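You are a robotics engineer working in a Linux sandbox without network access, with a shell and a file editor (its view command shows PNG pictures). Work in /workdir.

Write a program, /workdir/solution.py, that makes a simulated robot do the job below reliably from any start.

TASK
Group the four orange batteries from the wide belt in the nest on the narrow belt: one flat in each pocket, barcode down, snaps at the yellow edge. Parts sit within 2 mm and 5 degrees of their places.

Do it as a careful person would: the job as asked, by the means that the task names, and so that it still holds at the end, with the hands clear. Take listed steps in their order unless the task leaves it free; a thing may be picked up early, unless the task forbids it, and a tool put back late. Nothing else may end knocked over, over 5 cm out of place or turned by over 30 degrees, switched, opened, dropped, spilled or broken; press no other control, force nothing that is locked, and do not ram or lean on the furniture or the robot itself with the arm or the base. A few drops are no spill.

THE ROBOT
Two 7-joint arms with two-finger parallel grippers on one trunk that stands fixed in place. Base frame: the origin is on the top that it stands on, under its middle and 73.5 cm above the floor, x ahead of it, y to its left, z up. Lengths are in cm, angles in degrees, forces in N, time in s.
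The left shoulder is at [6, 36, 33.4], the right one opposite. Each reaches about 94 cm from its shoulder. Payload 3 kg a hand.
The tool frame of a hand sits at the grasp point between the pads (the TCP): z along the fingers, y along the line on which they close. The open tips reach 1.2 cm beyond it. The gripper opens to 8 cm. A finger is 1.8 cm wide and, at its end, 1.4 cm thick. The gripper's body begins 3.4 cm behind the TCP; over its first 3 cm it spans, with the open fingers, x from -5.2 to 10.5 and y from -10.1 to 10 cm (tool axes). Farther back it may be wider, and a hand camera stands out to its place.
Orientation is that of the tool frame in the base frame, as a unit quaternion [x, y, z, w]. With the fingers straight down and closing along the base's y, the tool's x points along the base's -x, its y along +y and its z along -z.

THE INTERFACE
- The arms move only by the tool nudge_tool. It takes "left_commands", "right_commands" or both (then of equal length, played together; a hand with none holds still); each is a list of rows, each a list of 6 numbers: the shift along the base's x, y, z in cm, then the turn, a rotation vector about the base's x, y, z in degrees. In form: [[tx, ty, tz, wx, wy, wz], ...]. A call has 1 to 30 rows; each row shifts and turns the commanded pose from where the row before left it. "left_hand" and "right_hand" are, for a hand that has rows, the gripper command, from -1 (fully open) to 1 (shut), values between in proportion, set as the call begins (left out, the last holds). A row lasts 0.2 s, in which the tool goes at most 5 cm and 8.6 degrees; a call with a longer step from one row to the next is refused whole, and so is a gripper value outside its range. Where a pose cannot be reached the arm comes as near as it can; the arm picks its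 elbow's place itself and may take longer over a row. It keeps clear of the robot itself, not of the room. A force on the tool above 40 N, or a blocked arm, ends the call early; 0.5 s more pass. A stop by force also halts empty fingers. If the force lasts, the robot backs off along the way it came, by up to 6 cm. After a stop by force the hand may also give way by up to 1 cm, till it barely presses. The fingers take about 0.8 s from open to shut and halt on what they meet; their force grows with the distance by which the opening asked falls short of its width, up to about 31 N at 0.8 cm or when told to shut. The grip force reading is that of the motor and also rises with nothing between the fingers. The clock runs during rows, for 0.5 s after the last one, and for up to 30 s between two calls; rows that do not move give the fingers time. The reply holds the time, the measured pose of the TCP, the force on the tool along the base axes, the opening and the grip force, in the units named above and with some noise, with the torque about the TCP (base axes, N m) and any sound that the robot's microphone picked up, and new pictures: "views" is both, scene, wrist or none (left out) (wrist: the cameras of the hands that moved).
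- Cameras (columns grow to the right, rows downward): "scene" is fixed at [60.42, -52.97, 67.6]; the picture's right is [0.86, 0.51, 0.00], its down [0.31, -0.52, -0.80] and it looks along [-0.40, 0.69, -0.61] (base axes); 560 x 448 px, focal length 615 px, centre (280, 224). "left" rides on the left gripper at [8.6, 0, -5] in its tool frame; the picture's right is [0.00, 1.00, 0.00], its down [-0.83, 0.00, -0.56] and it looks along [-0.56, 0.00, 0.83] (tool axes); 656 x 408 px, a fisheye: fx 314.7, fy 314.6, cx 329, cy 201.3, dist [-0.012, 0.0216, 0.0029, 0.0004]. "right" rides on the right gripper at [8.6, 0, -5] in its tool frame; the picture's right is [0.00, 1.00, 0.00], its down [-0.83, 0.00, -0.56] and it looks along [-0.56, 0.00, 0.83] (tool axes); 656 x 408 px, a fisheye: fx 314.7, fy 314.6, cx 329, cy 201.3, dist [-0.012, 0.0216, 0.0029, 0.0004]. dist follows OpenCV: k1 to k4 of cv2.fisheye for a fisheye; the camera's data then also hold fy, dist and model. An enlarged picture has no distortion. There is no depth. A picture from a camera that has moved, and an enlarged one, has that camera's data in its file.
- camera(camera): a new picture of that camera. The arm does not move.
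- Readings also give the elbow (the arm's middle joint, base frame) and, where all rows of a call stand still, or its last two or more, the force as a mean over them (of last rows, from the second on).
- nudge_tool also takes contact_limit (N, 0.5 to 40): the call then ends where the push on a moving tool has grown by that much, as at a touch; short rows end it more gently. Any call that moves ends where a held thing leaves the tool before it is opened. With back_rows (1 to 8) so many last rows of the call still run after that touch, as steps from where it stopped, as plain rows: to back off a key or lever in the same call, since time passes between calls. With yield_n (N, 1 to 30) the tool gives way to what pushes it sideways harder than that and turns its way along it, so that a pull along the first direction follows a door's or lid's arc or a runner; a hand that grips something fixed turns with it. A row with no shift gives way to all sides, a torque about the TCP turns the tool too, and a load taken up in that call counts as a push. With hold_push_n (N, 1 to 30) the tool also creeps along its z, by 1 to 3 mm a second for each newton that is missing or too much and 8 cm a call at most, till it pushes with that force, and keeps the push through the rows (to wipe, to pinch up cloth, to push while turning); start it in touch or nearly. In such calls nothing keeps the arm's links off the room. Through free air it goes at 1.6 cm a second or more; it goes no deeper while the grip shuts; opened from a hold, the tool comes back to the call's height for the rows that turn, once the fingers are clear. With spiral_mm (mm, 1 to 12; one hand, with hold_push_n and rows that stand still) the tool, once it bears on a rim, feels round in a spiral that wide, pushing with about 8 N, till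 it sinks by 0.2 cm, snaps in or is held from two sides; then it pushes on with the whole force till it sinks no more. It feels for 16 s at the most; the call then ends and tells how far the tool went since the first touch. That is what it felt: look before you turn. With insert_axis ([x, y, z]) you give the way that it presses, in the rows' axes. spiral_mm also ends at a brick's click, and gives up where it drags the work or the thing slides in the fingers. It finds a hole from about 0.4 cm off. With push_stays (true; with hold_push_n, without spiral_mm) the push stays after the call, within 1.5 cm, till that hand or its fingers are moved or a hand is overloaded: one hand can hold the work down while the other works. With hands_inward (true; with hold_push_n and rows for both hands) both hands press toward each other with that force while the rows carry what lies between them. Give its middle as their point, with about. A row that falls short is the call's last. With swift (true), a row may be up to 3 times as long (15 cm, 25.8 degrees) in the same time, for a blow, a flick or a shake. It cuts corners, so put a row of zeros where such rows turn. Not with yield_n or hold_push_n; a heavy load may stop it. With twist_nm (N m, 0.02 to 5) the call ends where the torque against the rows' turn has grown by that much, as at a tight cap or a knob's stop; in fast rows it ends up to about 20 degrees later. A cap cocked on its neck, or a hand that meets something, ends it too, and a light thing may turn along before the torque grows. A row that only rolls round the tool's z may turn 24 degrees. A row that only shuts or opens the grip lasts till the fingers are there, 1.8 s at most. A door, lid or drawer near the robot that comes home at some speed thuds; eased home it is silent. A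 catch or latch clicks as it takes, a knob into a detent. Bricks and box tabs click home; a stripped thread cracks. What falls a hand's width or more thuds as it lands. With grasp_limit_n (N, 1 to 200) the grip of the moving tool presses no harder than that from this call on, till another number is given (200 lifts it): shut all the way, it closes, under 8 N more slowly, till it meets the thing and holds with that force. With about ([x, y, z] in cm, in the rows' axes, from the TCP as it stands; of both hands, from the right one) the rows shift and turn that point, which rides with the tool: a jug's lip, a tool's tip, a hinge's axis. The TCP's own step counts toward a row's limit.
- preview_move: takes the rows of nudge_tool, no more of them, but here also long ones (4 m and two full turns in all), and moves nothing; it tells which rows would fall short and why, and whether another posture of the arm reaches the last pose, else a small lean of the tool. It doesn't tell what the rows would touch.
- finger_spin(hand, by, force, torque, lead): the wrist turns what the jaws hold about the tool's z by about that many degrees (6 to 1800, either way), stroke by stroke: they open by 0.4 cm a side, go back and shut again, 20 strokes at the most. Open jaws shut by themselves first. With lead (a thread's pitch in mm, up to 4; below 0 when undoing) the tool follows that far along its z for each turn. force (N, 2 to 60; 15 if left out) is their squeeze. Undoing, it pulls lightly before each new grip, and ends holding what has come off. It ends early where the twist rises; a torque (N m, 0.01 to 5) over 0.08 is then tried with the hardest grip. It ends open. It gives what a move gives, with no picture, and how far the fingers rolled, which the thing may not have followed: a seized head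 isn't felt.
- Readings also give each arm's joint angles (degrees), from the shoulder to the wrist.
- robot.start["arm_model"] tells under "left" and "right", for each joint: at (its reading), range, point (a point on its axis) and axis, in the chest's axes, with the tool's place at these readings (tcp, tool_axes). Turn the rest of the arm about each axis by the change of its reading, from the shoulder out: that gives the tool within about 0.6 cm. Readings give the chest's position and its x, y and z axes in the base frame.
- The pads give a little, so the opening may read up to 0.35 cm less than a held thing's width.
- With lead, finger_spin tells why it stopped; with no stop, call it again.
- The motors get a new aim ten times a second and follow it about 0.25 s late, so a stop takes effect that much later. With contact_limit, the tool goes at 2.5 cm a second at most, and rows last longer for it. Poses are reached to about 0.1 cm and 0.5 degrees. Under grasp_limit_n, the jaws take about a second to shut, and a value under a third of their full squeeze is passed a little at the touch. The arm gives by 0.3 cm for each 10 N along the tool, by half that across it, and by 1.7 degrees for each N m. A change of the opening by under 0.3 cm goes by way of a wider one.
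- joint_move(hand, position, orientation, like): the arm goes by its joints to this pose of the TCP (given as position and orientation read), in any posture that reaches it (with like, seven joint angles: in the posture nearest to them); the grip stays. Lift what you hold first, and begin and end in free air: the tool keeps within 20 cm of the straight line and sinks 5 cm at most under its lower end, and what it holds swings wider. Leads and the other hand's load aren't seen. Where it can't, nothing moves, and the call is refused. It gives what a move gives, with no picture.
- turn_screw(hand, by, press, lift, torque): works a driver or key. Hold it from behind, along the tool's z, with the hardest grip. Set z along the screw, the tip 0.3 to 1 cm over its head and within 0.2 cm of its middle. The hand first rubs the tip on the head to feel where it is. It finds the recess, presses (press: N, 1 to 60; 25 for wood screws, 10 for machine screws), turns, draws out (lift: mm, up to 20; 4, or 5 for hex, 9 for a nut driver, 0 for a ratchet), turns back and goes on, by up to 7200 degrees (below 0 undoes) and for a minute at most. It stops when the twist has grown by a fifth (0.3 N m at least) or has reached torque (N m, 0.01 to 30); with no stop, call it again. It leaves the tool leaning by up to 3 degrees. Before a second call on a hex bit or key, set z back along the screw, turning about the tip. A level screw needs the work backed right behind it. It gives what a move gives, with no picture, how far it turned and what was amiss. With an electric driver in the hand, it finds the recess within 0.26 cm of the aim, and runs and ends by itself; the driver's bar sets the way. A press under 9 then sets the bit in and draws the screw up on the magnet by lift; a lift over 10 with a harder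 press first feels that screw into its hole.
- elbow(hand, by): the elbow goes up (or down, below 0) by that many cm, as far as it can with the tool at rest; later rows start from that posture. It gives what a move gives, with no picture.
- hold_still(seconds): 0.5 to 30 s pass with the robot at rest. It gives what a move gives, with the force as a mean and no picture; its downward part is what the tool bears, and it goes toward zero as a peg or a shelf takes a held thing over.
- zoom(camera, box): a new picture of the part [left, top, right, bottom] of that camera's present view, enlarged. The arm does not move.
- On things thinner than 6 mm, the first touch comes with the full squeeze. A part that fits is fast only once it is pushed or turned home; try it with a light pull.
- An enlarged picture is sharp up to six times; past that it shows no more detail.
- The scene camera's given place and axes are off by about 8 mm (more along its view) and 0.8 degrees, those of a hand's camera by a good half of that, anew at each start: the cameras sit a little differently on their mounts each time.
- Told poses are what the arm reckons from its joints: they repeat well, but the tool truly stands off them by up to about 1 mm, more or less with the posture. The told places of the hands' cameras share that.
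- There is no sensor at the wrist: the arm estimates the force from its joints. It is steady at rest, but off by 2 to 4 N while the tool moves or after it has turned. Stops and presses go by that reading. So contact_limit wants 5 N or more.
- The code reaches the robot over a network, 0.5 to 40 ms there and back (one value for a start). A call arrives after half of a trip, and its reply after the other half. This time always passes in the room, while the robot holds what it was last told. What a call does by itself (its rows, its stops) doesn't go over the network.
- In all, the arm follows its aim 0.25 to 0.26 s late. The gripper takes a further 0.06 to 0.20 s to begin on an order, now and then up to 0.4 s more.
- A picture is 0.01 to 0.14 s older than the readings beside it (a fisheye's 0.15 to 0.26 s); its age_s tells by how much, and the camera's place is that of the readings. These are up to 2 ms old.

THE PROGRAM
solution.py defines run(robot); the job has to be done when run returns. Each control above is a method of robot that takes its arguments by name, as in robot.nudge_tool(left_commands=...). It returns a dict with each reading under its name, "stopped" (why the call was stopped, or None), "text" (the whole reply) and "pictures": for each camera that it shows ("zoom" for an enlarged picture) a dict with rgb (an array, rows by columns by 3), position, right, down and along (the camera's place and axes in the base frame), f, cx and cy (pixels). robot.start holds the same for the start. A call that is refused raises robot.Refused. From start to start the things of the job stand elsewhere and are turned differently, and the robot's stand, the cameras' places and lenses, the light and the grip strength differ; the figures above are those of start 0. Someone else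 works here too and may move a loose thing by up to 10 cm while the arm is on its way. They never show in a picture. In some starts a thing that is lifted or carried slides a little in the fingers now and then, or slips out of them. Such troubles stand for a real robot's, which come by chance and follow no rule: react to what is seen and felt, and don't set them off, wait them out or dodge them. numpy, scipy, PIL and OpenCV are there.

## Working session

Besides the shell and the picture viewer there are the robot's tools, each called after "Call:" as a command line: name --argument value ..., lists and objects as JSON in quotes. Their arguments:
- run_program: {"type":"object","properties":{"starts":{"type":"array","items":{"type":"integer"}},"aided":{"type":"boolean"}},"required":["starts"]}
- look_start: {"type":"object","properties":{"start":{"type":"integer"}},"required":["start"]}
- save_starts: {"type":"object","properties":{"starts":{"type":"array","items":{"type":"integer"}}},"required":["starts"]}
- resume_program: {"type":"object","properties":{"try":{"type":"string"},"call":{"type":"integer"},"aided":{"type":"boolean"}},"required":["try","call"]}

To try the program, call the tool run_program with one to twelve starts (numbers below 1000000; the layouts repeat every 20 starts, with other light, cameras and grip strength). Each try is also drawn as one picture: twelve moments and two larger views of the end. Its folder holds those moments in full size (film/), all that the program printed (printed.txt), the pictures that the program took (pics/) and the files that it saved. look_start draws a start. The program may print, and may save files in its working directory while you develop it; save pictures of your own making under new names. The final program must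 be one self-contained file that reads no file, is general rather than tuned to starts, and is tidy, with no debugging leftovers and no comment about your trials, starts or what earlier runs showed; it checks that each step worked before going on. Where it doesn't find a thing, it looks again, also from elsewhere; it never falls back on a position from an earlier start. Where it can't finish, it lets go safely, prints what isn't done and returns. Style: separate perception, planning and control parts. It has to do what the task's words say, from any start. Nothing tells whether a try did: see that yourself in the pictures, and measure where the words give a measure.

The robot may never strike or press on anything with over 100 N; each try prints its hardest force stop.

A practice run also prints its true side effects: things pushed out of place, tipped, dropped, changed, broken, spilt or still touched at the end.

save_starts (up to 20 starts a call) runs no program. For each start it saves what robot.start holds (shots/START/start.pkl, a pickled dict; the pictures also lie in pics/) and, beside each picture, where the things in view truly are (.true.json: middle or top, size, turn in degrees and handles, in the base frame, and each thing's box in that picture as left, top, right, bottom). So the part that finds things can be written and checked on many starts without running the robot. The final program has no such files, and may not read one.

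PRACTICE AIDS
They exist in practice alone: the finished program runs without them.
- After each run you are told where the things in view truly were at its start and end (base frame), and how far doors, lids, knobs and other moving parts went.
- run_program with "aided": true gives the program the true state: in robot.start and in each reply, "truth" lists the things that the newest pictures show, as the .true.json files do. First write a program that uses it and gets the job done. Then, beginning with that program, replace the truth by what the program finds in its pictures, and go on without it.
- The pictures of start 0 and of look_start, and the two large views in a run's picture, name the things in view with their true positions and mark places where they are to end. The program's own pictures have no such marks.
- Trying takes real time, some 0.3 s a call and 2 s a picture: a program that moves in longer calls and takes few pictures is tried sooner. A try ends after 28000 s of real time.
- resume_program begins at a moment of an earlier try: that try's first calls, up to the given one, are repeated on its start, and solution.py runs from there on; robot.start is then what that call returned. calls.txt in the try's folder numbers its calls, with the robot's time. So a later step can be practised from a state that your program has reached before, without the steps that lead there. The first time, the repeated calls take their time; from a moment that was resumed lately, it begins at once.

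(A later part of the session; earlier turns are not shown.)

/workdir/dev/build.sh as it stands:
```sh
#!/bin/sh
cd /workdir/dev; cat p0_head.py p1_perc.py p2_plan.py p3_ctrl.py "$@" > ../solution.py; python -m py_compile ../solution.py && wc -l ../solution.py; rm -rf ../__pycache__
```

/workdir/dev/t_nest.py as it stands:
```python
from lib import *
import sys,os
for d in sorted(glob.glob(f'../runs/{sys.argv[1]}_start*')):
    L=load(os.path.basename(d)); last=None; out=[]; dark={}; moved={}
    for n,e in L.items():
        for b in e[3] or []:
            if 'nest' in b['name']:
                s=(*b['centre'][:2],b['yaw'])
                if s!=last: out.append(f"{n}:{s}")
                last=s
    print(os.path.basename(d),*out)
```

Call:
run_program --starts '[205,215,202,203,204,209,211,212,217,218]' --aided true

```text
start 205: the program ran to its end; ended at 255 s after 212 calls; force stops 0; side effects: none; picture: runs/017_start205/film.png
truly, at the start (base frame, cm): rechargeable battery middle [31.9, -30.4, 0.9], turned 18.0 degrees; rechargeable battery middle [37.0, -19.7, 0.9], turned -77.0 degrees; rechargeable battery middle [39.9, -10.7, 0.9], turned -161.0 degrees; rechargeable battery middle [38.7, 21.4, 0.9], turned 163.0 degrees; block battery middle [47.3, -28.6, 0.9], turned 85.0 degrees; block battery middle [47.5, -25.8, 0.9], turned 84.0 degrees; block battery middle [47.0, -31.3, 0.9], turned 84.0 degrees; block battery middle [71.3, 11.3, 0.9], turned 91.0 degrees; block battery middle [71.2, 14.1, 0.9], turned 91.0 degrees; block battery middle [47.9, -23.0, 0.9], turned 84.0 degrees; block battery middle [71.4, 8.5, 0.9], turned 91.0 degrees; block battery middle [71.3, 16.9, 0.9], turned 90.0 degrees; block battery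 middle [51.2, 6.4, 0.9], turned 114.0 degrees; block battery middle [49.9, 8.9, 0.9], turned 113.0 degrees; block battery middle [48.9, 11.5, 0.9], turned 115.0 degrees; block battery middle [44.7, -38.3, 0.9], turned 90.0 degrees
truly, at the end (base frame, cm): rechargeable battery middle [63.8, -12.5, 2.0], turned 90.0 degrees; rechargeable battery middle [63.9, -8.4, 2.0], turned 90.0 degrees; rechargeable battery middle [63.9, -16.7, 2.0], turned 90.0 degrees; rechargeable battery middle [63.8, -4.1, 2.0], turned 90.0 degrees; block battery middle [53.8, 49.3, 0.9], turned 95.0 degrees; block battery middle [48.2, 45.7, 0.9], turned 40.0 degrees; block battery middle [49.0, 53.1, 0.9], turned 55.0 degrees; block battery middle [46.5, 41.7, 0.9], turned 125.0 degrees; block battery middle [44.7, -46.7, 0.9], turned 90.0 degrees; block battery middle [44.8, -43.9, 0.9], turned 90.0 degrees; block battery middle [50.8, 35.4, 0.9], turned 80.0 degrees; block battery middle [44.8, -41.1, 0.9], turned 90.0 degrees; block battery middle [44.7, -38.3, 0.9], turned 90.0 degrees; block battery middle [70.8, 43.1, 0.9], turned 88.0 degrees; block battery middle [70.7, 40.3, 0.9], turned 89.0 degrees; block battery middle [50.0, 30.4, 0.9], turned 72.0 degrees
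Setback: the fingers have no room beside a battery.
Setback: a battery slipped out of the fingers.
Setback: a battery slipped out of the fingers.
Done: all four batteries are seated in the nest.

start 215: the program ran to its end; ended at 243 s after 221 calls; force stops 0; side effects: none; picture: runs/017_start215/film.png
truly, at the start (base frame, cm): rechargeable battery middle [37.2, -17.1, 0.9], turned 87.0 degrees; rechargeable battery middle [41.6, 8.5, 0.9], turned -179.0 degrees; rechargeable battery middle [37.4, 40.1, 0.9], turned 29.0 degrees; rechargeable battery middle [40.3, 25.6, 0.9], turned -41.0 degrees; block battery middle [49.5, 43.1, 0.9], turned 35.0 degrees; block battery middle [47.7, 34.0, 0.9], turned 114.0 degrees; block battery middle [48.9, 31.5, 0.9], turned 115.0 degrees; block battery middle [50.0, 50.4, 0.9], turned 72.0 degrees; block battery middle [49.9, 28.9, 0.9], turned 113.0 degrees; block battery middle [51.2, 26.4, 0.9], turned 114.0 degrees; block battery middle [50.8, 55.4, 0.9], turned 80.0 degrees; block battery middle [47.1, 19.8, 0.9], turned 93.0 degrees; block battery middle [47.3, -8.6, 0.9], turned 85.0 degrees; block battery middle [46.5, 61.7, 0.9], turned 125.0 degrees; block battery middle [47.5, -5.8, 0.9], turned 84.0 degrees; block battery middle [47.0, -11.3, 0.9], turned 84.0 degrees
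truly, at the end (base frame, cm): rechargeable battery middle [63.8, 7.5, 2.0], turned 90.0 degrees; rechargeable battery middle [63.8, 11.6, 2.0], turned 90.0 degrees; rechargeable battery middle [63.9, 3.2, 2.0], turned 90.0 degrees; rechargeable battery middle [63.8, 15.9, 2.0], turned 90.0 degrees; block battery middle [49.5, 43.1, 0.9], turned 35.0 degrees; block battery middle [50.0, 50.4, 0.9], turned 72.0 degrees; block battery middle [50.8, 55.4, 0.9], turned 80.0 degrees; block battery middle [47.7, 34.0, 0.9], turned 114.0 degrees; block battery middle [71.0, 44.3, 0.9], turned 91.0 degrees; block battery middle [71.1, 47.1, 0.9], turned 90.0 degrees; block battery middle [71.0, 49.9, 0.9], turned 92.0 degrees; block battery middle [71.0, 52.7, 0.9], turned 91.0 degrees; block battery middle [48.9, 31.5, 0.9], turned 115.0 degrees; block battery middle [71.3, 36.9, 0.9], turned 90.0 degrees; block battery middle [49.9, 28.9, 0.9], turned 113.0 degrees; block battery middle [46.5, 61.7, 0.9], turned 125.0 degrees
Setback: a battery slipped out of the fingers.
Setback: a battery slipped out of the fingers.
Setback: a battery slipped out of the fingers.
Done: all four batteries are seated in the nest.

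start 202: the program ran to its end; ended at 415 s after 367 calls; force stops 0; side effects: none; picture: runs/017_start202/film.png
truly, at the start (base frame, cm): rechargeable battery middle [25.2, -19.2, 0.9], turned -157.0 degrees; rechargeable battery middle [25.3, 31.5, 0.9], turned -174.0 degrees; rechargeable battery middle [24.9, 51.6, 0.9], turned 38.0 degrees; rechargeable battery middle [24.4, 40.4, 0.9], turned 88.0 degrees; block battery middle [61.3, 3.2, 0.9], turned 91.0 degrees; block battery middle [61.3, 0.4, 0.9], turned 90.0 degrees; block battery middle [61.2, 6.0, 0.9], turned 90.0 degrees; block battery middle [61.1, -2.4, 0.9], turned 90.0 degrees; grouping nest middle [53.8, 9.5, 0.9], turned 90.0 degrees; block battery middle [61.4, 13.2, 0.9], turned 91.0 degrees; block battery middle [61.5, -9.6, 0.9], turned 90.0 degrees; block battery middle [61.2, 16.0, 0.9], turned 91.0 degrees; block battery middle [61.4, -12.4, 0.9], turned 90.0 degrees; block battery middle [61.3, 18.8, 0.9], turned 92.0 degrees; block battery middle [61.5, -15.2, 0.9], turned 90.0 degrees; block battery middle [61.2, 21.6, 0.9], turned 91.0 degrees
truly, at the end (base frame, cm): rechargeable battery middle [53.8, 11.5, 2.0], turned 90.0 degrees; rechargeable battery middle [53.8, 3.2, 2.0], turned 90.0 degrees; rechargeable battery middle [53.8, 15.8, 2.0], turned 90.0 degrees; rechargeable battery middle [53.8, 7.4, 2.0], turned 90.0 degrees; block battery middle [61.1, 47.1, 0.9], turned 90.0 degrees; block battery middle [61.0, 44.3, 0.9], turned 91.0 degrees; block battery middle [61.1, 49.9, 0.9], turned 92.0 degrees; block battery middle [61.0, 52.7, 0.9], turned 91.0 degrees; block battery middle [61.3, 36.9, 0.9], turned 90.0 degrees; block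 battery middle [61.2, 34.1, 0.9], turned 91.0 degrees; block battery middle [61.3, 31.3, 0.9], turned 91.0 degrees; block battery middle [40.0, 50.4, 0.9], turned 72.0 degrees; block battery middle [39.5, 43.1, 0.9], turned 35.0 degrees; block battery middle [40.8, 55.3, 0.9], turned 80.0 degrees; block battery middle [61.4, 28.5, 0.9], turned 91.0 degrees; block battery middle [37.7, 34.0, 0.9], turned 114.0 degrees
Setback: a battery slipped out of the fingers.
Setback: a battery slipped out of the fingers.
Setback: a battery slipped out of the fingers.
Setback: a battery is no longer where it was.
Setback: a battery slipped out of the fingers.
Setback: found no way to a battery.
Setback: a battery is out of reach that way.
Setback: a battery slipped out of the fingers.
Setback: a battery slipped out of the fingers.
Setback: no battery shows between the fingers.
Setback: a battery slipped out of the fingers.
Done: all four batteries are seated in the nest.

start 203: the program ran to its end; ended at 251 s after 220 calls; force stops 0; side effects: none; picture: runs/017_start203/film.png
truly, at the start (base frame, cm): rechargeable battery middle [33.1, -10.3, 0.9], turned -120.0 degrees; rechargeable battery middle [34.0, 27.9, 0.9], turned -111.0 degrees; rechargeable battery middle [33.9, 20.2, 0.9], turned -58.0 degrees; rechargeable battery middle [25.7, 26.1, 0.9], turned 84.0 degrees; block battery middle [44.5, 43.1, 0.9], turned 35.0 degrees; block battery middle [45.0, 50.4, 0.9], turned 72.0 degrees; block battery middle [45.8, 55.3, 0.9], turned 80.0 degrees; block battery middle [42.7, 34.0, 0.9], turned 114.0 degrees; block battery middle [43.9, 31.5, 0.9], turned 115.0 degrees; block battery middle [41.5, 61.7, 0.9], turned 125.0 degrees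; block battery middle [66.1, 47.1, 0.9], turned 90.0 degrees; block battery middle [66.0, 44.3, 0.9], turned 91.0 degrees; block battery middle [66.1, 49.9, 0.9], turned 92.0 degrees; block battery middle [44.9, 28.8, 0.9], turned 113.0 degrees; block battery middle [66.0, 52.7, 0.9], turned 91.0 degrees; block battery middle [43.2, 65.7, 0.9], turned 40.0 degrees
truly, at the end (base frame, cm): rechargeable battery middle [58.8, 11.7, 2.0], turned 90.0 degrees; rechargeable battery middle [58.8, 3.3, 2.0], turned 90.0 degrees; rechargeable battery middle [58.8, 7.6, 2.0], turned 90.0 degrees; rechargeable battery middle [58.8, 15.9, 2.0], turned 90.0 degrees; block battery middle [44.5, 43.1, 0.9], turned 35.0 degrees; block battery middle [45.0, 50.4, 0.9], turned 72.0 degrees; block battery middle [45.8, 55.3, 0.9], turned 80.0 degrees; block battery middle [66.2, 34.1, 0.9], turned 91.0 degrees; block battery middle [66.3, 31.3, 0.9], turned 91.0 degrees; block battery middle [42.7, 34.0, 0.9], turned 114.0 degrees; block battery middle [43.9, 31.5, 0.9], turned 115.0 degrees; block battery middle [66.4, 28.5, 0.9], turned 91.0 degrees; block battery middle [44.9, 28.8, 0.9], turned 113.0 degrees; block battery middle [41.5, 61.7, 0.9], turned 125.0 degrees; block battery middle [46.2, 26.4, 0.9], turned 114.0 degrees; block battery middle [43.2, 65.7, 0.9], turned 40.0 degrees
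Setback: a battery is no longer where it was.
Setback: a battery slipped out of the fingers.
Setback: a battery slipped out of the fingers.
Done: all four batteries are seated in the nest.

start 204: the program ran to its end; ended at 193 s after 159 calls; force stops 0; side effects: none; picture: runs/017_start204/film.png
truly, at the start (base frame, cm): rechargeable battery middle [28.3, -18.9, 0.9], turned -47.0 degrees; rechargeable battery middle [26.1, 17.6, 0.9], turned -5.0 degrees; rechargeable battery middle [34.3, -5.6, 0.9], turned -173.0 degrees; rechargeable battery middle [25.3, -0.9, 0.9], turned 77.0 degrees; block battery middle [61.2, 24.1, 0.9], turned 91.0 degrees; block battery middle [61.3, 26.9, 0.9], turned 90.0 degrees; block battery middle [61.3, 21.3, 0.9], turned 91.0 degrees; block battery middle [61.4, 18.5, 0.9], turned 91.0 degrees; block battery middle [39.9, 18.9, 0.9], turned 113.0 degrees; block battery middle [38.9, 21.5, 0.9], turned 115.0 degrees; block battery middle [41.2, 16.4, 0.9], turned 114.0 degrees; block battery middle [61.0, 34.3, 0.9], turned 91.0 degrees; block battery middle [37.7, 24.0, 0.9], turned 114.0 degrees; block battery middle [39.5, 33.1, 0.9], turned 35.0 degrees; block battery middle [61.2, 11.6, 0.9], turned 91.0 degrees; block battery middle [61.1, 37.1, 0.9], turned 90.0 degrees
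truly, at the end (base frame, cm): rechargeable battery middle [53.8, 5.9, 2.0], turned 90.0 degrees; rechargeable battery middle [53.8, -6.7, 2.0], turned 90.0 degrees; rechargeable battery middle [53.8, 1.7, 2.0], turned 90.0 degrees; rechargeable battery middle [53.9, -2.4, 2.0], turned 90.0 degrees; block battery middle [61.0, 42.7, 0.9], turned 91.0 degrees; block battery middle [60.7, 50.3, 0.9], turned 89.0 degrees; block battery middle [61.1, 39.9, 0.9], turned 92.0 degrees; block battery middle [60.8, 53.1, 0.9], turned 88.0 degrees; block battery middle [61.1, 37.1, 0.9], turned 90.0 degrees; block battery middle [60.8, 55.9, 0.9], turned 88.0 degrees; block battery middle [61.0, 34.3, 0.9], turned 91.0 degrees; block battery middle [61.0, 58.7, 0.9], turned 89.0 degrees; block battery middle [40.8, 45.3, 0.9], turned 80.0 degrees; block battery middle [40.0, 40.4, 0.9], turned 72.0 degrees; block battery middle [43.8, 59.3, 0.9], turned 95.0 degrees; block battery middle [61.2, -28.0, 0.9], turned 89.0 degrees
Done: all four batteries are seated in the nest.

start 209: the program ran to its end; ended at 196 s after 161 calls; force stops 0; side effects: none; picture: runs/017_start209/film.png
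truly, at the start (base frame, cm): rechargeable battery middle [37.2, -31.2, 0.9], turned 88.0 degrees; rechargeable battery middle [34.4, 0.4, 0.9], turned 18.0 degrees; rechargeable battery middle [41.0, -8.4, 0.9], turned 101.0 degrees; rechargeable battery middle [36.7, 9.7, 0.9], turned -110.0 degrees; block battery middle [71.4, 13.5, 0.9], turned 91.0 degrees; block battery middle [71.3, 16.3, 0.9], turned 91.0 degrees; block battery middle [71.2, 6.6, 0.9], turned 91.0 degrees; block battery middle [44.7, -33.3, 0.9], turned 90.0 degrees; block battery middle [44.8, -36.1, 0.9], turned 90.0 degrees; block battery middle [71.2, 19.1, 0.9], turned 91.0 degrees; block battery middle [71.3, 3.8, 0.9], turned 92.0 degrees; block battery middle [44.8, -38.9, 0.9], turned 90.0 degrees; block battery middle [44.7, -41.7, 0.9], turned 90.0 degrees; block battery middle [71.3, 21.9, 0.9], turned 90.0 degrees; block battery middle [71.2, 1.0, 0.9], turned 91.0 degrees; block battery middle [47.0, -26.3, 0.9], turned 84.0 degrees
truly, at the end (base frame, cm): rechargeable battery middle [63.8, -11.8, 2.0], turned 90.0 degrees; rechargeable battery middle [63.8, -3.4, 2.0], turned 90.0 degrees; rechargeable battery middle [63.8, -7.6, 2.0], turned 90.0 degrees; rechargeable battery middle [63.8, 0.8, 2.0], turned 90.0 degrees; block battery middle [50.8, 40.4, 0.9], turned 80.0 degrees; block battery middle [50.0, 35.4, 0.9], turned 72.0 degrees; block battery middle [44.7, -41.7, 0.9], turned 90.0 degrees; block battery middle [44.8, -38.9, 0.9], turned 90.0 degrees; block battery middle [70.7, 45.3, 0.9], turned 89.0 degrees; block battery middle [44.8, -36.1, 0.9], turned 90.0 degrees; block battery middle [71.0, 37.7, 0.9], turned 91.0 degrees; block battery middle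 [44.7, -33.3, 0.9], turned 90.0 degrees; block battery middle [71.1, 34.9, 0.9], turned 92.0 degrees; block battery middle [49.5, 28.1, 0.9], turned 35.0 degrees; block battery middle [71.2, -33.0, 0.9], turned 89.0 degrees; block battery middle [71.1, 32.1, 0.9], turned 90.0 degrees
Done: all four batteries are seated in the nest.

start 211: the program ran to its end; ended at 211 s after 177 calls; force stops 0; side effects: none; picture: runs/017_start211/film.png
truly, at the start (base frame, cm): rechargeable battery middle [38.4, -28.8, 0.9], turned -171.0 degrees; rechargeable battery middle [38.2, 9.3, 0.9], turned 86.0 degrees; rechargeable battery middle [40.3, 26.4, 0.9], turned -158.0 degrees; rechargeable battery middle [37.1, 16.9, 0.9], turned -132.0 degrees; block battery middle [49.5, 28.1, 0.9], turned 35.0 degrees; block battery middle [50.0, 35.4, 0.9], turned 72.0 degrees; block battery middle [50.8, 40.3, 0.9], turned 80.0 degrees; block battery middle [47.7, 19.0, 0.9], turned 114.0 degrees; block battery middle [48.9, 16.5, 0.9], turned 115.0 degrees; block battery middle [71.1, 32.1, 0.9], turned 90.0 degrees; block battery middle [71.0, 29.3, 0.9], turned 91.0 degrees; block battery middle [71.1, 34.9, 0.9], turned 92.0 degrees; block battery middle [46.5, 46.7, 0.9], turned 125.0 degrees; block battery middle [71.0, 37.7, 0.9], turned 91.0 degrees; block battery middle [49.9, 13.8, 0.9], turned 113.0 degrees; block battery middle [71.3, 21.9, 0.9], turned 90.0 degrees
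truly, at the end (base frame, cm): rechargeable battery middle [63.7, -7.4, 2.0], turned 90.0 degrees; rechargeable battery middle [63.7, -3.3, 2.0], turned 90.0 degrees; rechargeable battery middle [63.8, 0.9, 2.0], turned 90.0 degrees; rechargeable battery middle [63.8, -11.6, 2.0], turned 90.0 degrees; block battery middle [50.8, 40.3, 0.9], turned 80.0 degrees; block battery middle [53.8, 54.3, 0.9], turned 95.0 degrees; block battery middle [48.2, 50.7, 0.9], turned 40.0 degrees; block battery middle [46.5, 46.7, 0.9], turned 125.0 degrees; block battery middle [50.0, 35.4, 0.9], turned 72.0 degrees; block battery middle [44.7, -41.7, 0.9], turned 90.0 degrees; block battery middle [44.8, -38.9, 0.9], turned 90.0 degrees; block battery middle [49.0, 58.1, 0.9], turned 55.0 degrees; block battery middle [70.7, 45.3, 0.9], turned 89.0 degrees; block battery middle [70.8, 48.1, 0.9], turned 88.0 degrees; block battery middle [44.8, -36.1, 0.9], turned 90.0 degrees; block battery middle [70.8, 50.9, 0.9], turned 88.0 degrees
Setback: a battery is no longer where it was.
Done: all four batteries are seated in the nest.

start 212: the program ran to its end; ended at 193 s after 160 calls; force stops 0; side effects: none; picture: runs/017_start212/film.png
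truly, at the start (base frame, cm): rechargeable battery middle [21.9, -11.7, 0.9], turned 20.0 degrees; rechargeable battery middle [20.0, 0.0, 0.9], turned -89.0 degrees; rechargeable battery middle [25.6, 12.2, 0.9], turned 25.0 degrees; rechargeable battery middle [21.1, 22.3, 0.9], turned -91.0 degrees; block battery middle [56.5, -14.6, 0.9], turned 90.0 degrees; block battery middle [56.1, -7.4, 0.9], turned 90.0 degrees; block battery middle [56.3, 31.9, 0.9], turned 90.0 degrees; block battery middle [56.4, -17.4, 0.9], turned 90.0 degrees; block battery middle [56.0, 39.3, 0.9], turned 91.0 degrees; block battery middle [56.3, -4.6, 0.9], turned 90.0 degrees; block battery middle [56.2, 29.1, 0.9], turned 91.0 degrees; block battery middle [56.1, 42.1, 0.9], turned 90.0 degrees; block battery middle [56.5, -20.2, 0.9], turned 90.0 degrees; block battery middle [56.3, 26.3, 0.9], turned 91.0 degrees; block battery middle [56.3, -1.8, 0.9], turned 91.0 degrees; block battery middle [56.1, 44.9, 0.9], turned 92.0 degrees
truly, at the end (base frame, cm): rechargeable battery middle [48.7, 6.6, 2.0], turned 90.0 degrees; rechargeable battery middle [48.8, 2.5, 2.0], turned 90.0 degrees; rechargeable battery middle [48.7, 10.9, 2.0], turned 90.0 degrees; rechargeable battery middle [48.9, -1.7, 2.0], turned 90.0 degrees; block battery middle [56.3, 26.3, 0.9], turned 91.0 degrees; block battery middle [35.8, 50.3, 0.9], turned 80.0 degrees; block battery middle [35.0, 45.4, 0.9], turned 72.0 degrees; block battery middle [56.4, 23.5, 0.9], turned 91.0 degrees; block battery middle [34.5, 38.1, 0.9], turned 35.0 degrees; block battery middle [56.2, -23.0, 0.9], turned 89.0 degrees; block battery middle [56.5, -20.2, 0.9], turned 90.0 degrees; block battery middle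 [56.4, -17.4, 0.9], turned 90.0 degrees; block battery middle [32.7, 29.0, 0.9], turned 114.0 degrees; block battery middle [56.2, 16.6, 0.9], turned 91.0 degrees; block battery middle [33.9, 26.5, 0.9], turned 115.0 degrees; block battery middle [29.7, -31.7, 0.9], turned 90.0 degrees
Done: all four batteries are seated in the nest.

start 217: the program ran to its end; ended at 203 s after 169 calls; force stops 0; side effects: none; picture: runs/017_start217/film.png
truly, at the start (base frame, cm): rechargeable battery middle [30.1, -14.6, 0.9], turned 150.0 degrees; rechargeable battery middle [31.2, 14.3, 0.9], turned -150.0 degrees; rechargeable battery middle [29.1, -0.9, 0.9], turned -84.0 degrees; rechargeable battery middle [32.7, 7.2, 0.9], turned 64.0 degrees; block battery middle [66.3, 31.3, 0.9], turned 91.0 degrees; block battery middle [66.4, 28.5, 0.9], turned 91.0 degrees; block battery middle [66.2, 34.1, 0.9], turned 91.0 degrees; block battery middle [66.3, 36.9, 0.9], turned 90.0 degrees; block battery middle [66.2, 21.6, 0.9], turned 91.0 degrees; block battery middle [66.3, 18.8, 0.9], turned 92.0 degrees; block battery middle [66.0, 44.3, 0.9], turned 91.0 degrees; block battery middle [66.2, 16.0, 0.9], turned 91.0 degrees; block battery middle [66.2, -18.0, 0.9], turned 89.0 degrees; block battery middle [66.1, 47.1, 0.9], turned 90.0 degrees; block battery middle [46.2, 26.4, 0.9], turned 114.0 degrees; block battery middle [66.5, -15.2, 0.9], turned 90.0 degrees
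truly, at the end (base frame, cm): rechargeable battery middle [58.8, 11.6, 2.0], turned 90.0 degrees; rechargeable battery middle [58.8, 3.3, 2.0], turned 90.0 degrees; rechargeable battery middle [58.8, 7.5, 2.0], turned 90.0 degrees; rechargeable battery middle [58.8, 15.9, 2.0], turned 90.0 degrees; block battery middle [66.0, 44.3, 0.9], turned 91.0 degrees; block battery middle [66.1, 47.1, 0.9], turned 90.0 degrees; block battery middle [66.0, 49.9, 0.9], turned 92.0 degrees; block battery middle [44.5, 43.1, 0.9], turned 35.0 degrees; block battery middle [66.3, 36.9, 0.9], turned 90.0 degrees; block battery middle [66.2, 34.1, 0.9], turned 91.0 degrees; block battery middle [66.3, 31.3, 0.9], turned 91.0 degrees; block battery middle [42.7, 34.0, 0.9], turned 114.0 degrees; block battery middle [43.9, 31.5, 0.9], turned 115.0 degrees; block battery middle [66.4, 28.5, 0.9], turned 91.0 degrees; block battery middle [44.9, 28.9, 0.9], turned 113.0 degrees; block battery middle [46.2, 26.4, 0.9], turned 114.0 degrees
Setback: a battery is no longer where it was.
Done: all four batteries are seated in the nest.

start 218: the program ran to its end; ended at 276 s after 223 calls; force stops 0; side effects: none; picture: runs/017_start218/film.png
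truly, at the start (base frame, cm): rechargeable battery middle [20.1, -17.8, 0.9], turned 56.0 degrees; rechargeable battery middle [23.5, -7.7, 0.9], turned -35.0 degrees; rechargeable battery middle [23.5, 12.7, 0.9], turned -47.0 degrees; rechargeable battery middle [18.4, 22.7, 0.9], turned 40.0 degrees; block battery middle [56.1, -17.4, 0.9], turned 90.0 degrees; block battery middle [56.5, -24.6, 0.9], turned 90.0 degrees; block battery middle [56.3, -14.6, 0.9], turned 90.0 degrees; block battery middle [56.4, -27.4, 0.9], turned 90.0 degrees; block battery middle [56.0, 29.3, 0.9], turned 91.0 degrees; block battery middle [56.3, -11.8, 0.9], turned 91.0 degrees; block battery middle [56.1, 32.1, 0.9], turned 90.0 degrees; block battery middle [56.3, 21.9, 0.9], turned 90.0 degrees; block battery middle [56.5, -30.2, 0.9], turned 90.0 degrees; block battery middle [56.1, 34.9, 0.9], turned 92.0 degrees; block battery middle [56.2, 19.1, 0.9], turned 91.0 degrees; block battery middle [56.2, -9.0, 0.9], turned 90.0 degrees
truly, at the end (base frame, cm): rechargeable battery middle [48.8, 0.8, 2.0], turned 90.0 degrees; rechargeable battery middle [48.8, -11.8, 2.0], turned 90.0 degrees; rechargeable battery middle [48.8, -7.5, 2.0], turned 90.0 degrees; rechargeable battery middle [48.8, -3.4, 2.0], turned 90.0 degrees; block battery middle [56.0, 37.7, 0.9], turned 91.0 degrees; block battery middle [56.1, 34.9, 0.9], turned 92.0 degrees; block battery middle [56.2, -33.0, 0.9], turned 89.0 degrees; block battery middle [56.1, 32.1, 0.9], turned 90.0 degrees; block battery middle [56.5, -30.2, 0.9], turned 90.0 degrees; block battery middle [56.0, 29.3, 0.9], turned 91.0 degrees; block battery middle [56.4, -27.4, 0.9], turned 90.0 degrees; block battery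 middle [35.8, 40.3, 0.9], turned 80.0 degrees; block battery middle [56.5, -24.6, 0.9], turned 90.0 degrees; block battery middle [35.0, 35.4, 0.9], turned 72.0 degrees; block battery middle [56.3, 21.9, 0.9], turned 90.0 degrees; block battery middle [31.5, 46.7, 0.9], turned 125.0 degrees
Setback: a battery slipped out of the fingers.
Setback: a battery slipped out of the fingers.
Setback: a battery slipped out of the fingers.
Done: all four batteries are seated in the nest.
```

```bash
cd /workdir/dev; python t_nest.py 017 | sed 's/, 90.0)/)/g' | cut -c1-200; for s in 203 211 204; do echo == $s; grep -E "SEATED" ../runs/017_start$s/mylog.txt | head -4| cut -c1-100; done; echo; grep -B12 -A14 "no battery shows" ../runs/017_start202/mylog.txt | cut -c1-210 | head -40
```

```text
017_start202 6:(53.8, 9.5) 353:(53.8, 9.4)
017_start203 5:(58.8, 9.5) 156:(58.8, 9.6)
017_start204 3:(53.8, -0.5) 90:(53.8, -0.4)
017_start205 3:(63.8, -10.5) 122:(63.8, -10.4) 170:(63.8, -10.5) 200:(63.8, -10.4)
017_start209 3:(63.8, -5.5)
017_start211 3:(63.8, -5.5) 90:(63.8, -5.4)
017_start212 7:(48.8, 4.5) 119:(48.8, 4.6) 146:(48.8, 4.5)
017_start215 4:(63.8, 9.5)
017_start217 3:(58.8, 9.5) 100:(58.8, 9.6) 127:(58.8, 9.5)
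017_start218 5:(48.8, -5.5)
== 203
  63   88.6    SEATED True 2 [-0.05 -0.03  0.1 ] [0.67 1.44 0.05] 1.0 0.9
 105  136.0    SEATED True 1 [-0.08 -0.02  0.14] [ 1.41  0.86 -0.06] 1.0 0.9
 156  188.5    SEATED True 0 [-0.06 -0.03  0.15] [ 1.39  0.89 -0.  ] 1.0 0.9
 206  239.5    SEATED True 3 [-0.02  0.04  0.09] [ 0.59 -0.54  0.12] 1.0 0.88
== 211
  63   86.1    SEATED True 2 [-0.02 -0.02  0.16] [ 0.84 -1.32  0.35] 1.0 0.83
  90  117.6    SEATED True 1 [-0.02  0.01  0.2 ] [ 1.12 -1.77  0.05] 1.0 0.83
 132  165.2    SEATED True 0 [-0.    0.04  0.25] [0.93 2.09 0.01] 1.0 0.9
 163  199.4    SEATED True 3 [0.05 0.02 0.15] [ 0.79 -0.64 -0.08] 1.0 0.8
== 204
  61   85.6    SEATED True 2 [-0.03 -0.01  0.16] [ 0.77 -0.75 -0.22] 1.0 0.88
  90  117.4    SEATED True 1 [-0.   -0.03  0.22] [ 1.02  3.07 -0.15] 1.0 0.9
 117  148.8    SEATED True 3 [-0.08  0.03  0.15] [0.73 0.53 0.15] 1.0 0.91
 147  182.6    SEATED True 0 [0.01 0.02 0.17] [ 0.93 -1.84 -0.41] 1.0 0.9

 284  331.7  > approach [<[48.52 24.52  0.85] yaw -26.7 z[ 0. -0.  1.]>, Grip(['left', 12.0, 6.0, 1.0, 1.0, 0.0, 1.0] open 4.2 at [0.  0.  1.2])]
 286  335.7    nudge l 6 [  0.77   8.64  -5.87  -3.59 -14.14 -25.89] at [48.58, 24.56, 11.51] miss [ 0.06  0.04 -0.04] w 0.0 F [0.0, 1.1, -0.5] 
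 286  335.7   travel [<[48.52 24.52 11.55] yaw 153.3 z[ 0. -0. -1.]>] -> True 0.0s
 287  337.0   nudge l 1 [0 0 0 0 0 0] at [48.59, 24.54, 11.52] miss [ 0.01 -0.02  0.01] w 4.23 F [-0.6, 1.3, -0.2] 
 289  337.0   locate_battery [[48.52 24.52  0.85]] -> <[48.5  24.49  0.85] yaw -26.6 z[0. 0. 1.]> 0.5s
 289  337.0  > pick [<[48.5  24.49  0.85] yaw -26.6 z[0. 0. 1.]>, Grip(['left', 12.0, 6.0, 1.0, 1.0, 0.0, 1.0] open 4.2 at [0.  0.  1.2])]
 291  339.9   nudge l 3 [-0.09 -0.05 -6.97 -0.19 -0.31  0.14] at [48.49, 24.49, 4.5] miss [-0.01 -0.   -0.05] w 4.23 F [-0.1, 0.9, -1.0] 
 292  339.9   follow_battery [<[48.5  24.49  0.85] yaw -26.6 z[0. 0. 1.]>] -> <[48.51 24.49  0.85] yaw -26.6 z[0. 0. 1.]> 0.0s
 293  341.9   nudge l 5 [ 0.02  0.   -2.45  0.2  -0.16  0.16] at [48.46, 24.43, 2.12] miss [-0.05 -0.06  0.07] w 4.23 F [0.6, 1.8, 0.4] 
 294  341.9   follow_battery [<[48.51 24.49  0.85] yaw -26.6 z[0. 0. 1.]>] -> <[48.49 24.5   0.85] yaw -26.7 z[-0. -0.  1.]> 0.0s
 295  343.6   nudge l 1 [0 0 0 0 0 0] at [48.46, 24.43, 2.13] miss [0.   0.   0.01] w 2.52 F [1.6, 1.2, 0.9] 
 296  344.9   nudge l 4 [-0.   -0.01  3.2   0.    0.    0.  ] at [48.41, 24.45, 5.26] miss [-0.05  0.03 -0.07] w 2.62 F [1.5, -1.4, -0.2] 
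 297  344.9  ! pick Setback('no battery shows between the fingers')
 297  344.9  > recover []
 298  346.2   nudge l 3 [0 0 0 0 0 0] at [48.44, 24.46, 5.28] miss [0.03 0.01 0.02] w 0.0 F [1.3, -1.9, 1.0] stopped in row 1 (left hand): the held thing left the tool; the commanded pose is now the 
 299  347.7   nudge l 5 [-0.   -0.    5.72  0.    0.    0.  ] at [48.37, 24.46, 10.98] miss [-0.07  0.   -0.02] w 0.0 F [2.0, -0.1, 0.3] 
 299  347.7   > look_around []
 301  348.9    nudge l 3 [-1.4   0.69  6.44  6.68 13.68  0.01] at [47.0, 25.19, 17.42] miss [ 0.03  0.04 -0.  ] w 0.0 F [2.5, -1.1, -1.4] 
 302  348.9    orange_spots [] -> [[48.35 24.64  1.3 ]] 0.0s
 303  348.9    locate_battery [[48.35 24.64  1.3 ]] -> <[48.41 24.56  0.85] yaw -26.5 z[0. 0. 1.]> 0.5s
 303  348.9    orange_spots [] -> [] 0.0s
 303  348.9  choose_grip [] -> [<[48.41 24.56  0.85] yaw -26.5 z[0. 0. 1.]>, Grip(['left', 12.0, 6.0, 1.0, -1.0, 0.0, 1.0] open 4.2 at [ 0.  -0.   1.2])] 0.3s
 303  348.9  > approach [<[48.41 24.56  0.85] yaw -26.5 z[0. 0. 1.]>, Grip(['left', 12.0, 6.0, 1.0, -1.0, 0.0, 1.0] open 4.2 at [ 0.  -0.   1.2])]
 306  356.6    nudge l 1 [-0.07 -0.03 -2.43 -0.05 -0.22 -0.28] at [48.38, 24.56, 11.6] miss [-0.03 -0.    0.05] w 0.0 F [-2.5, -0.6, 1.8] 
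 306  356.6   travel [<[48.41 24.56 11.55] yaw -26.5 z[-0. -0. -1.]>] -> True 0.0s
 307  357.7   nudge l 1 [0 0 0 0 0 0] at [48.36, 24.57, 11.56] miss [-0.02  0.01 -0.04] w 4.23 F [-3.5, -1.4, 0.2] 
 309  357.7   locate_battery [[48.41 24.56  0.85]] -> <[48.38 24.59  0.85] yaw -26.5 z[-0.  0.  1.]> 0.5s
```

```bash
cd /workdir/dev; ./build.sh; grep -n -i -E "truth|pickle|open\(|_log|debug|trial" ../solution.py; md5sum ../solution.py
```

```text
1531 ../solution.py
580583efcab48025b0ea4e1fd7aff323  ../solution.py
```

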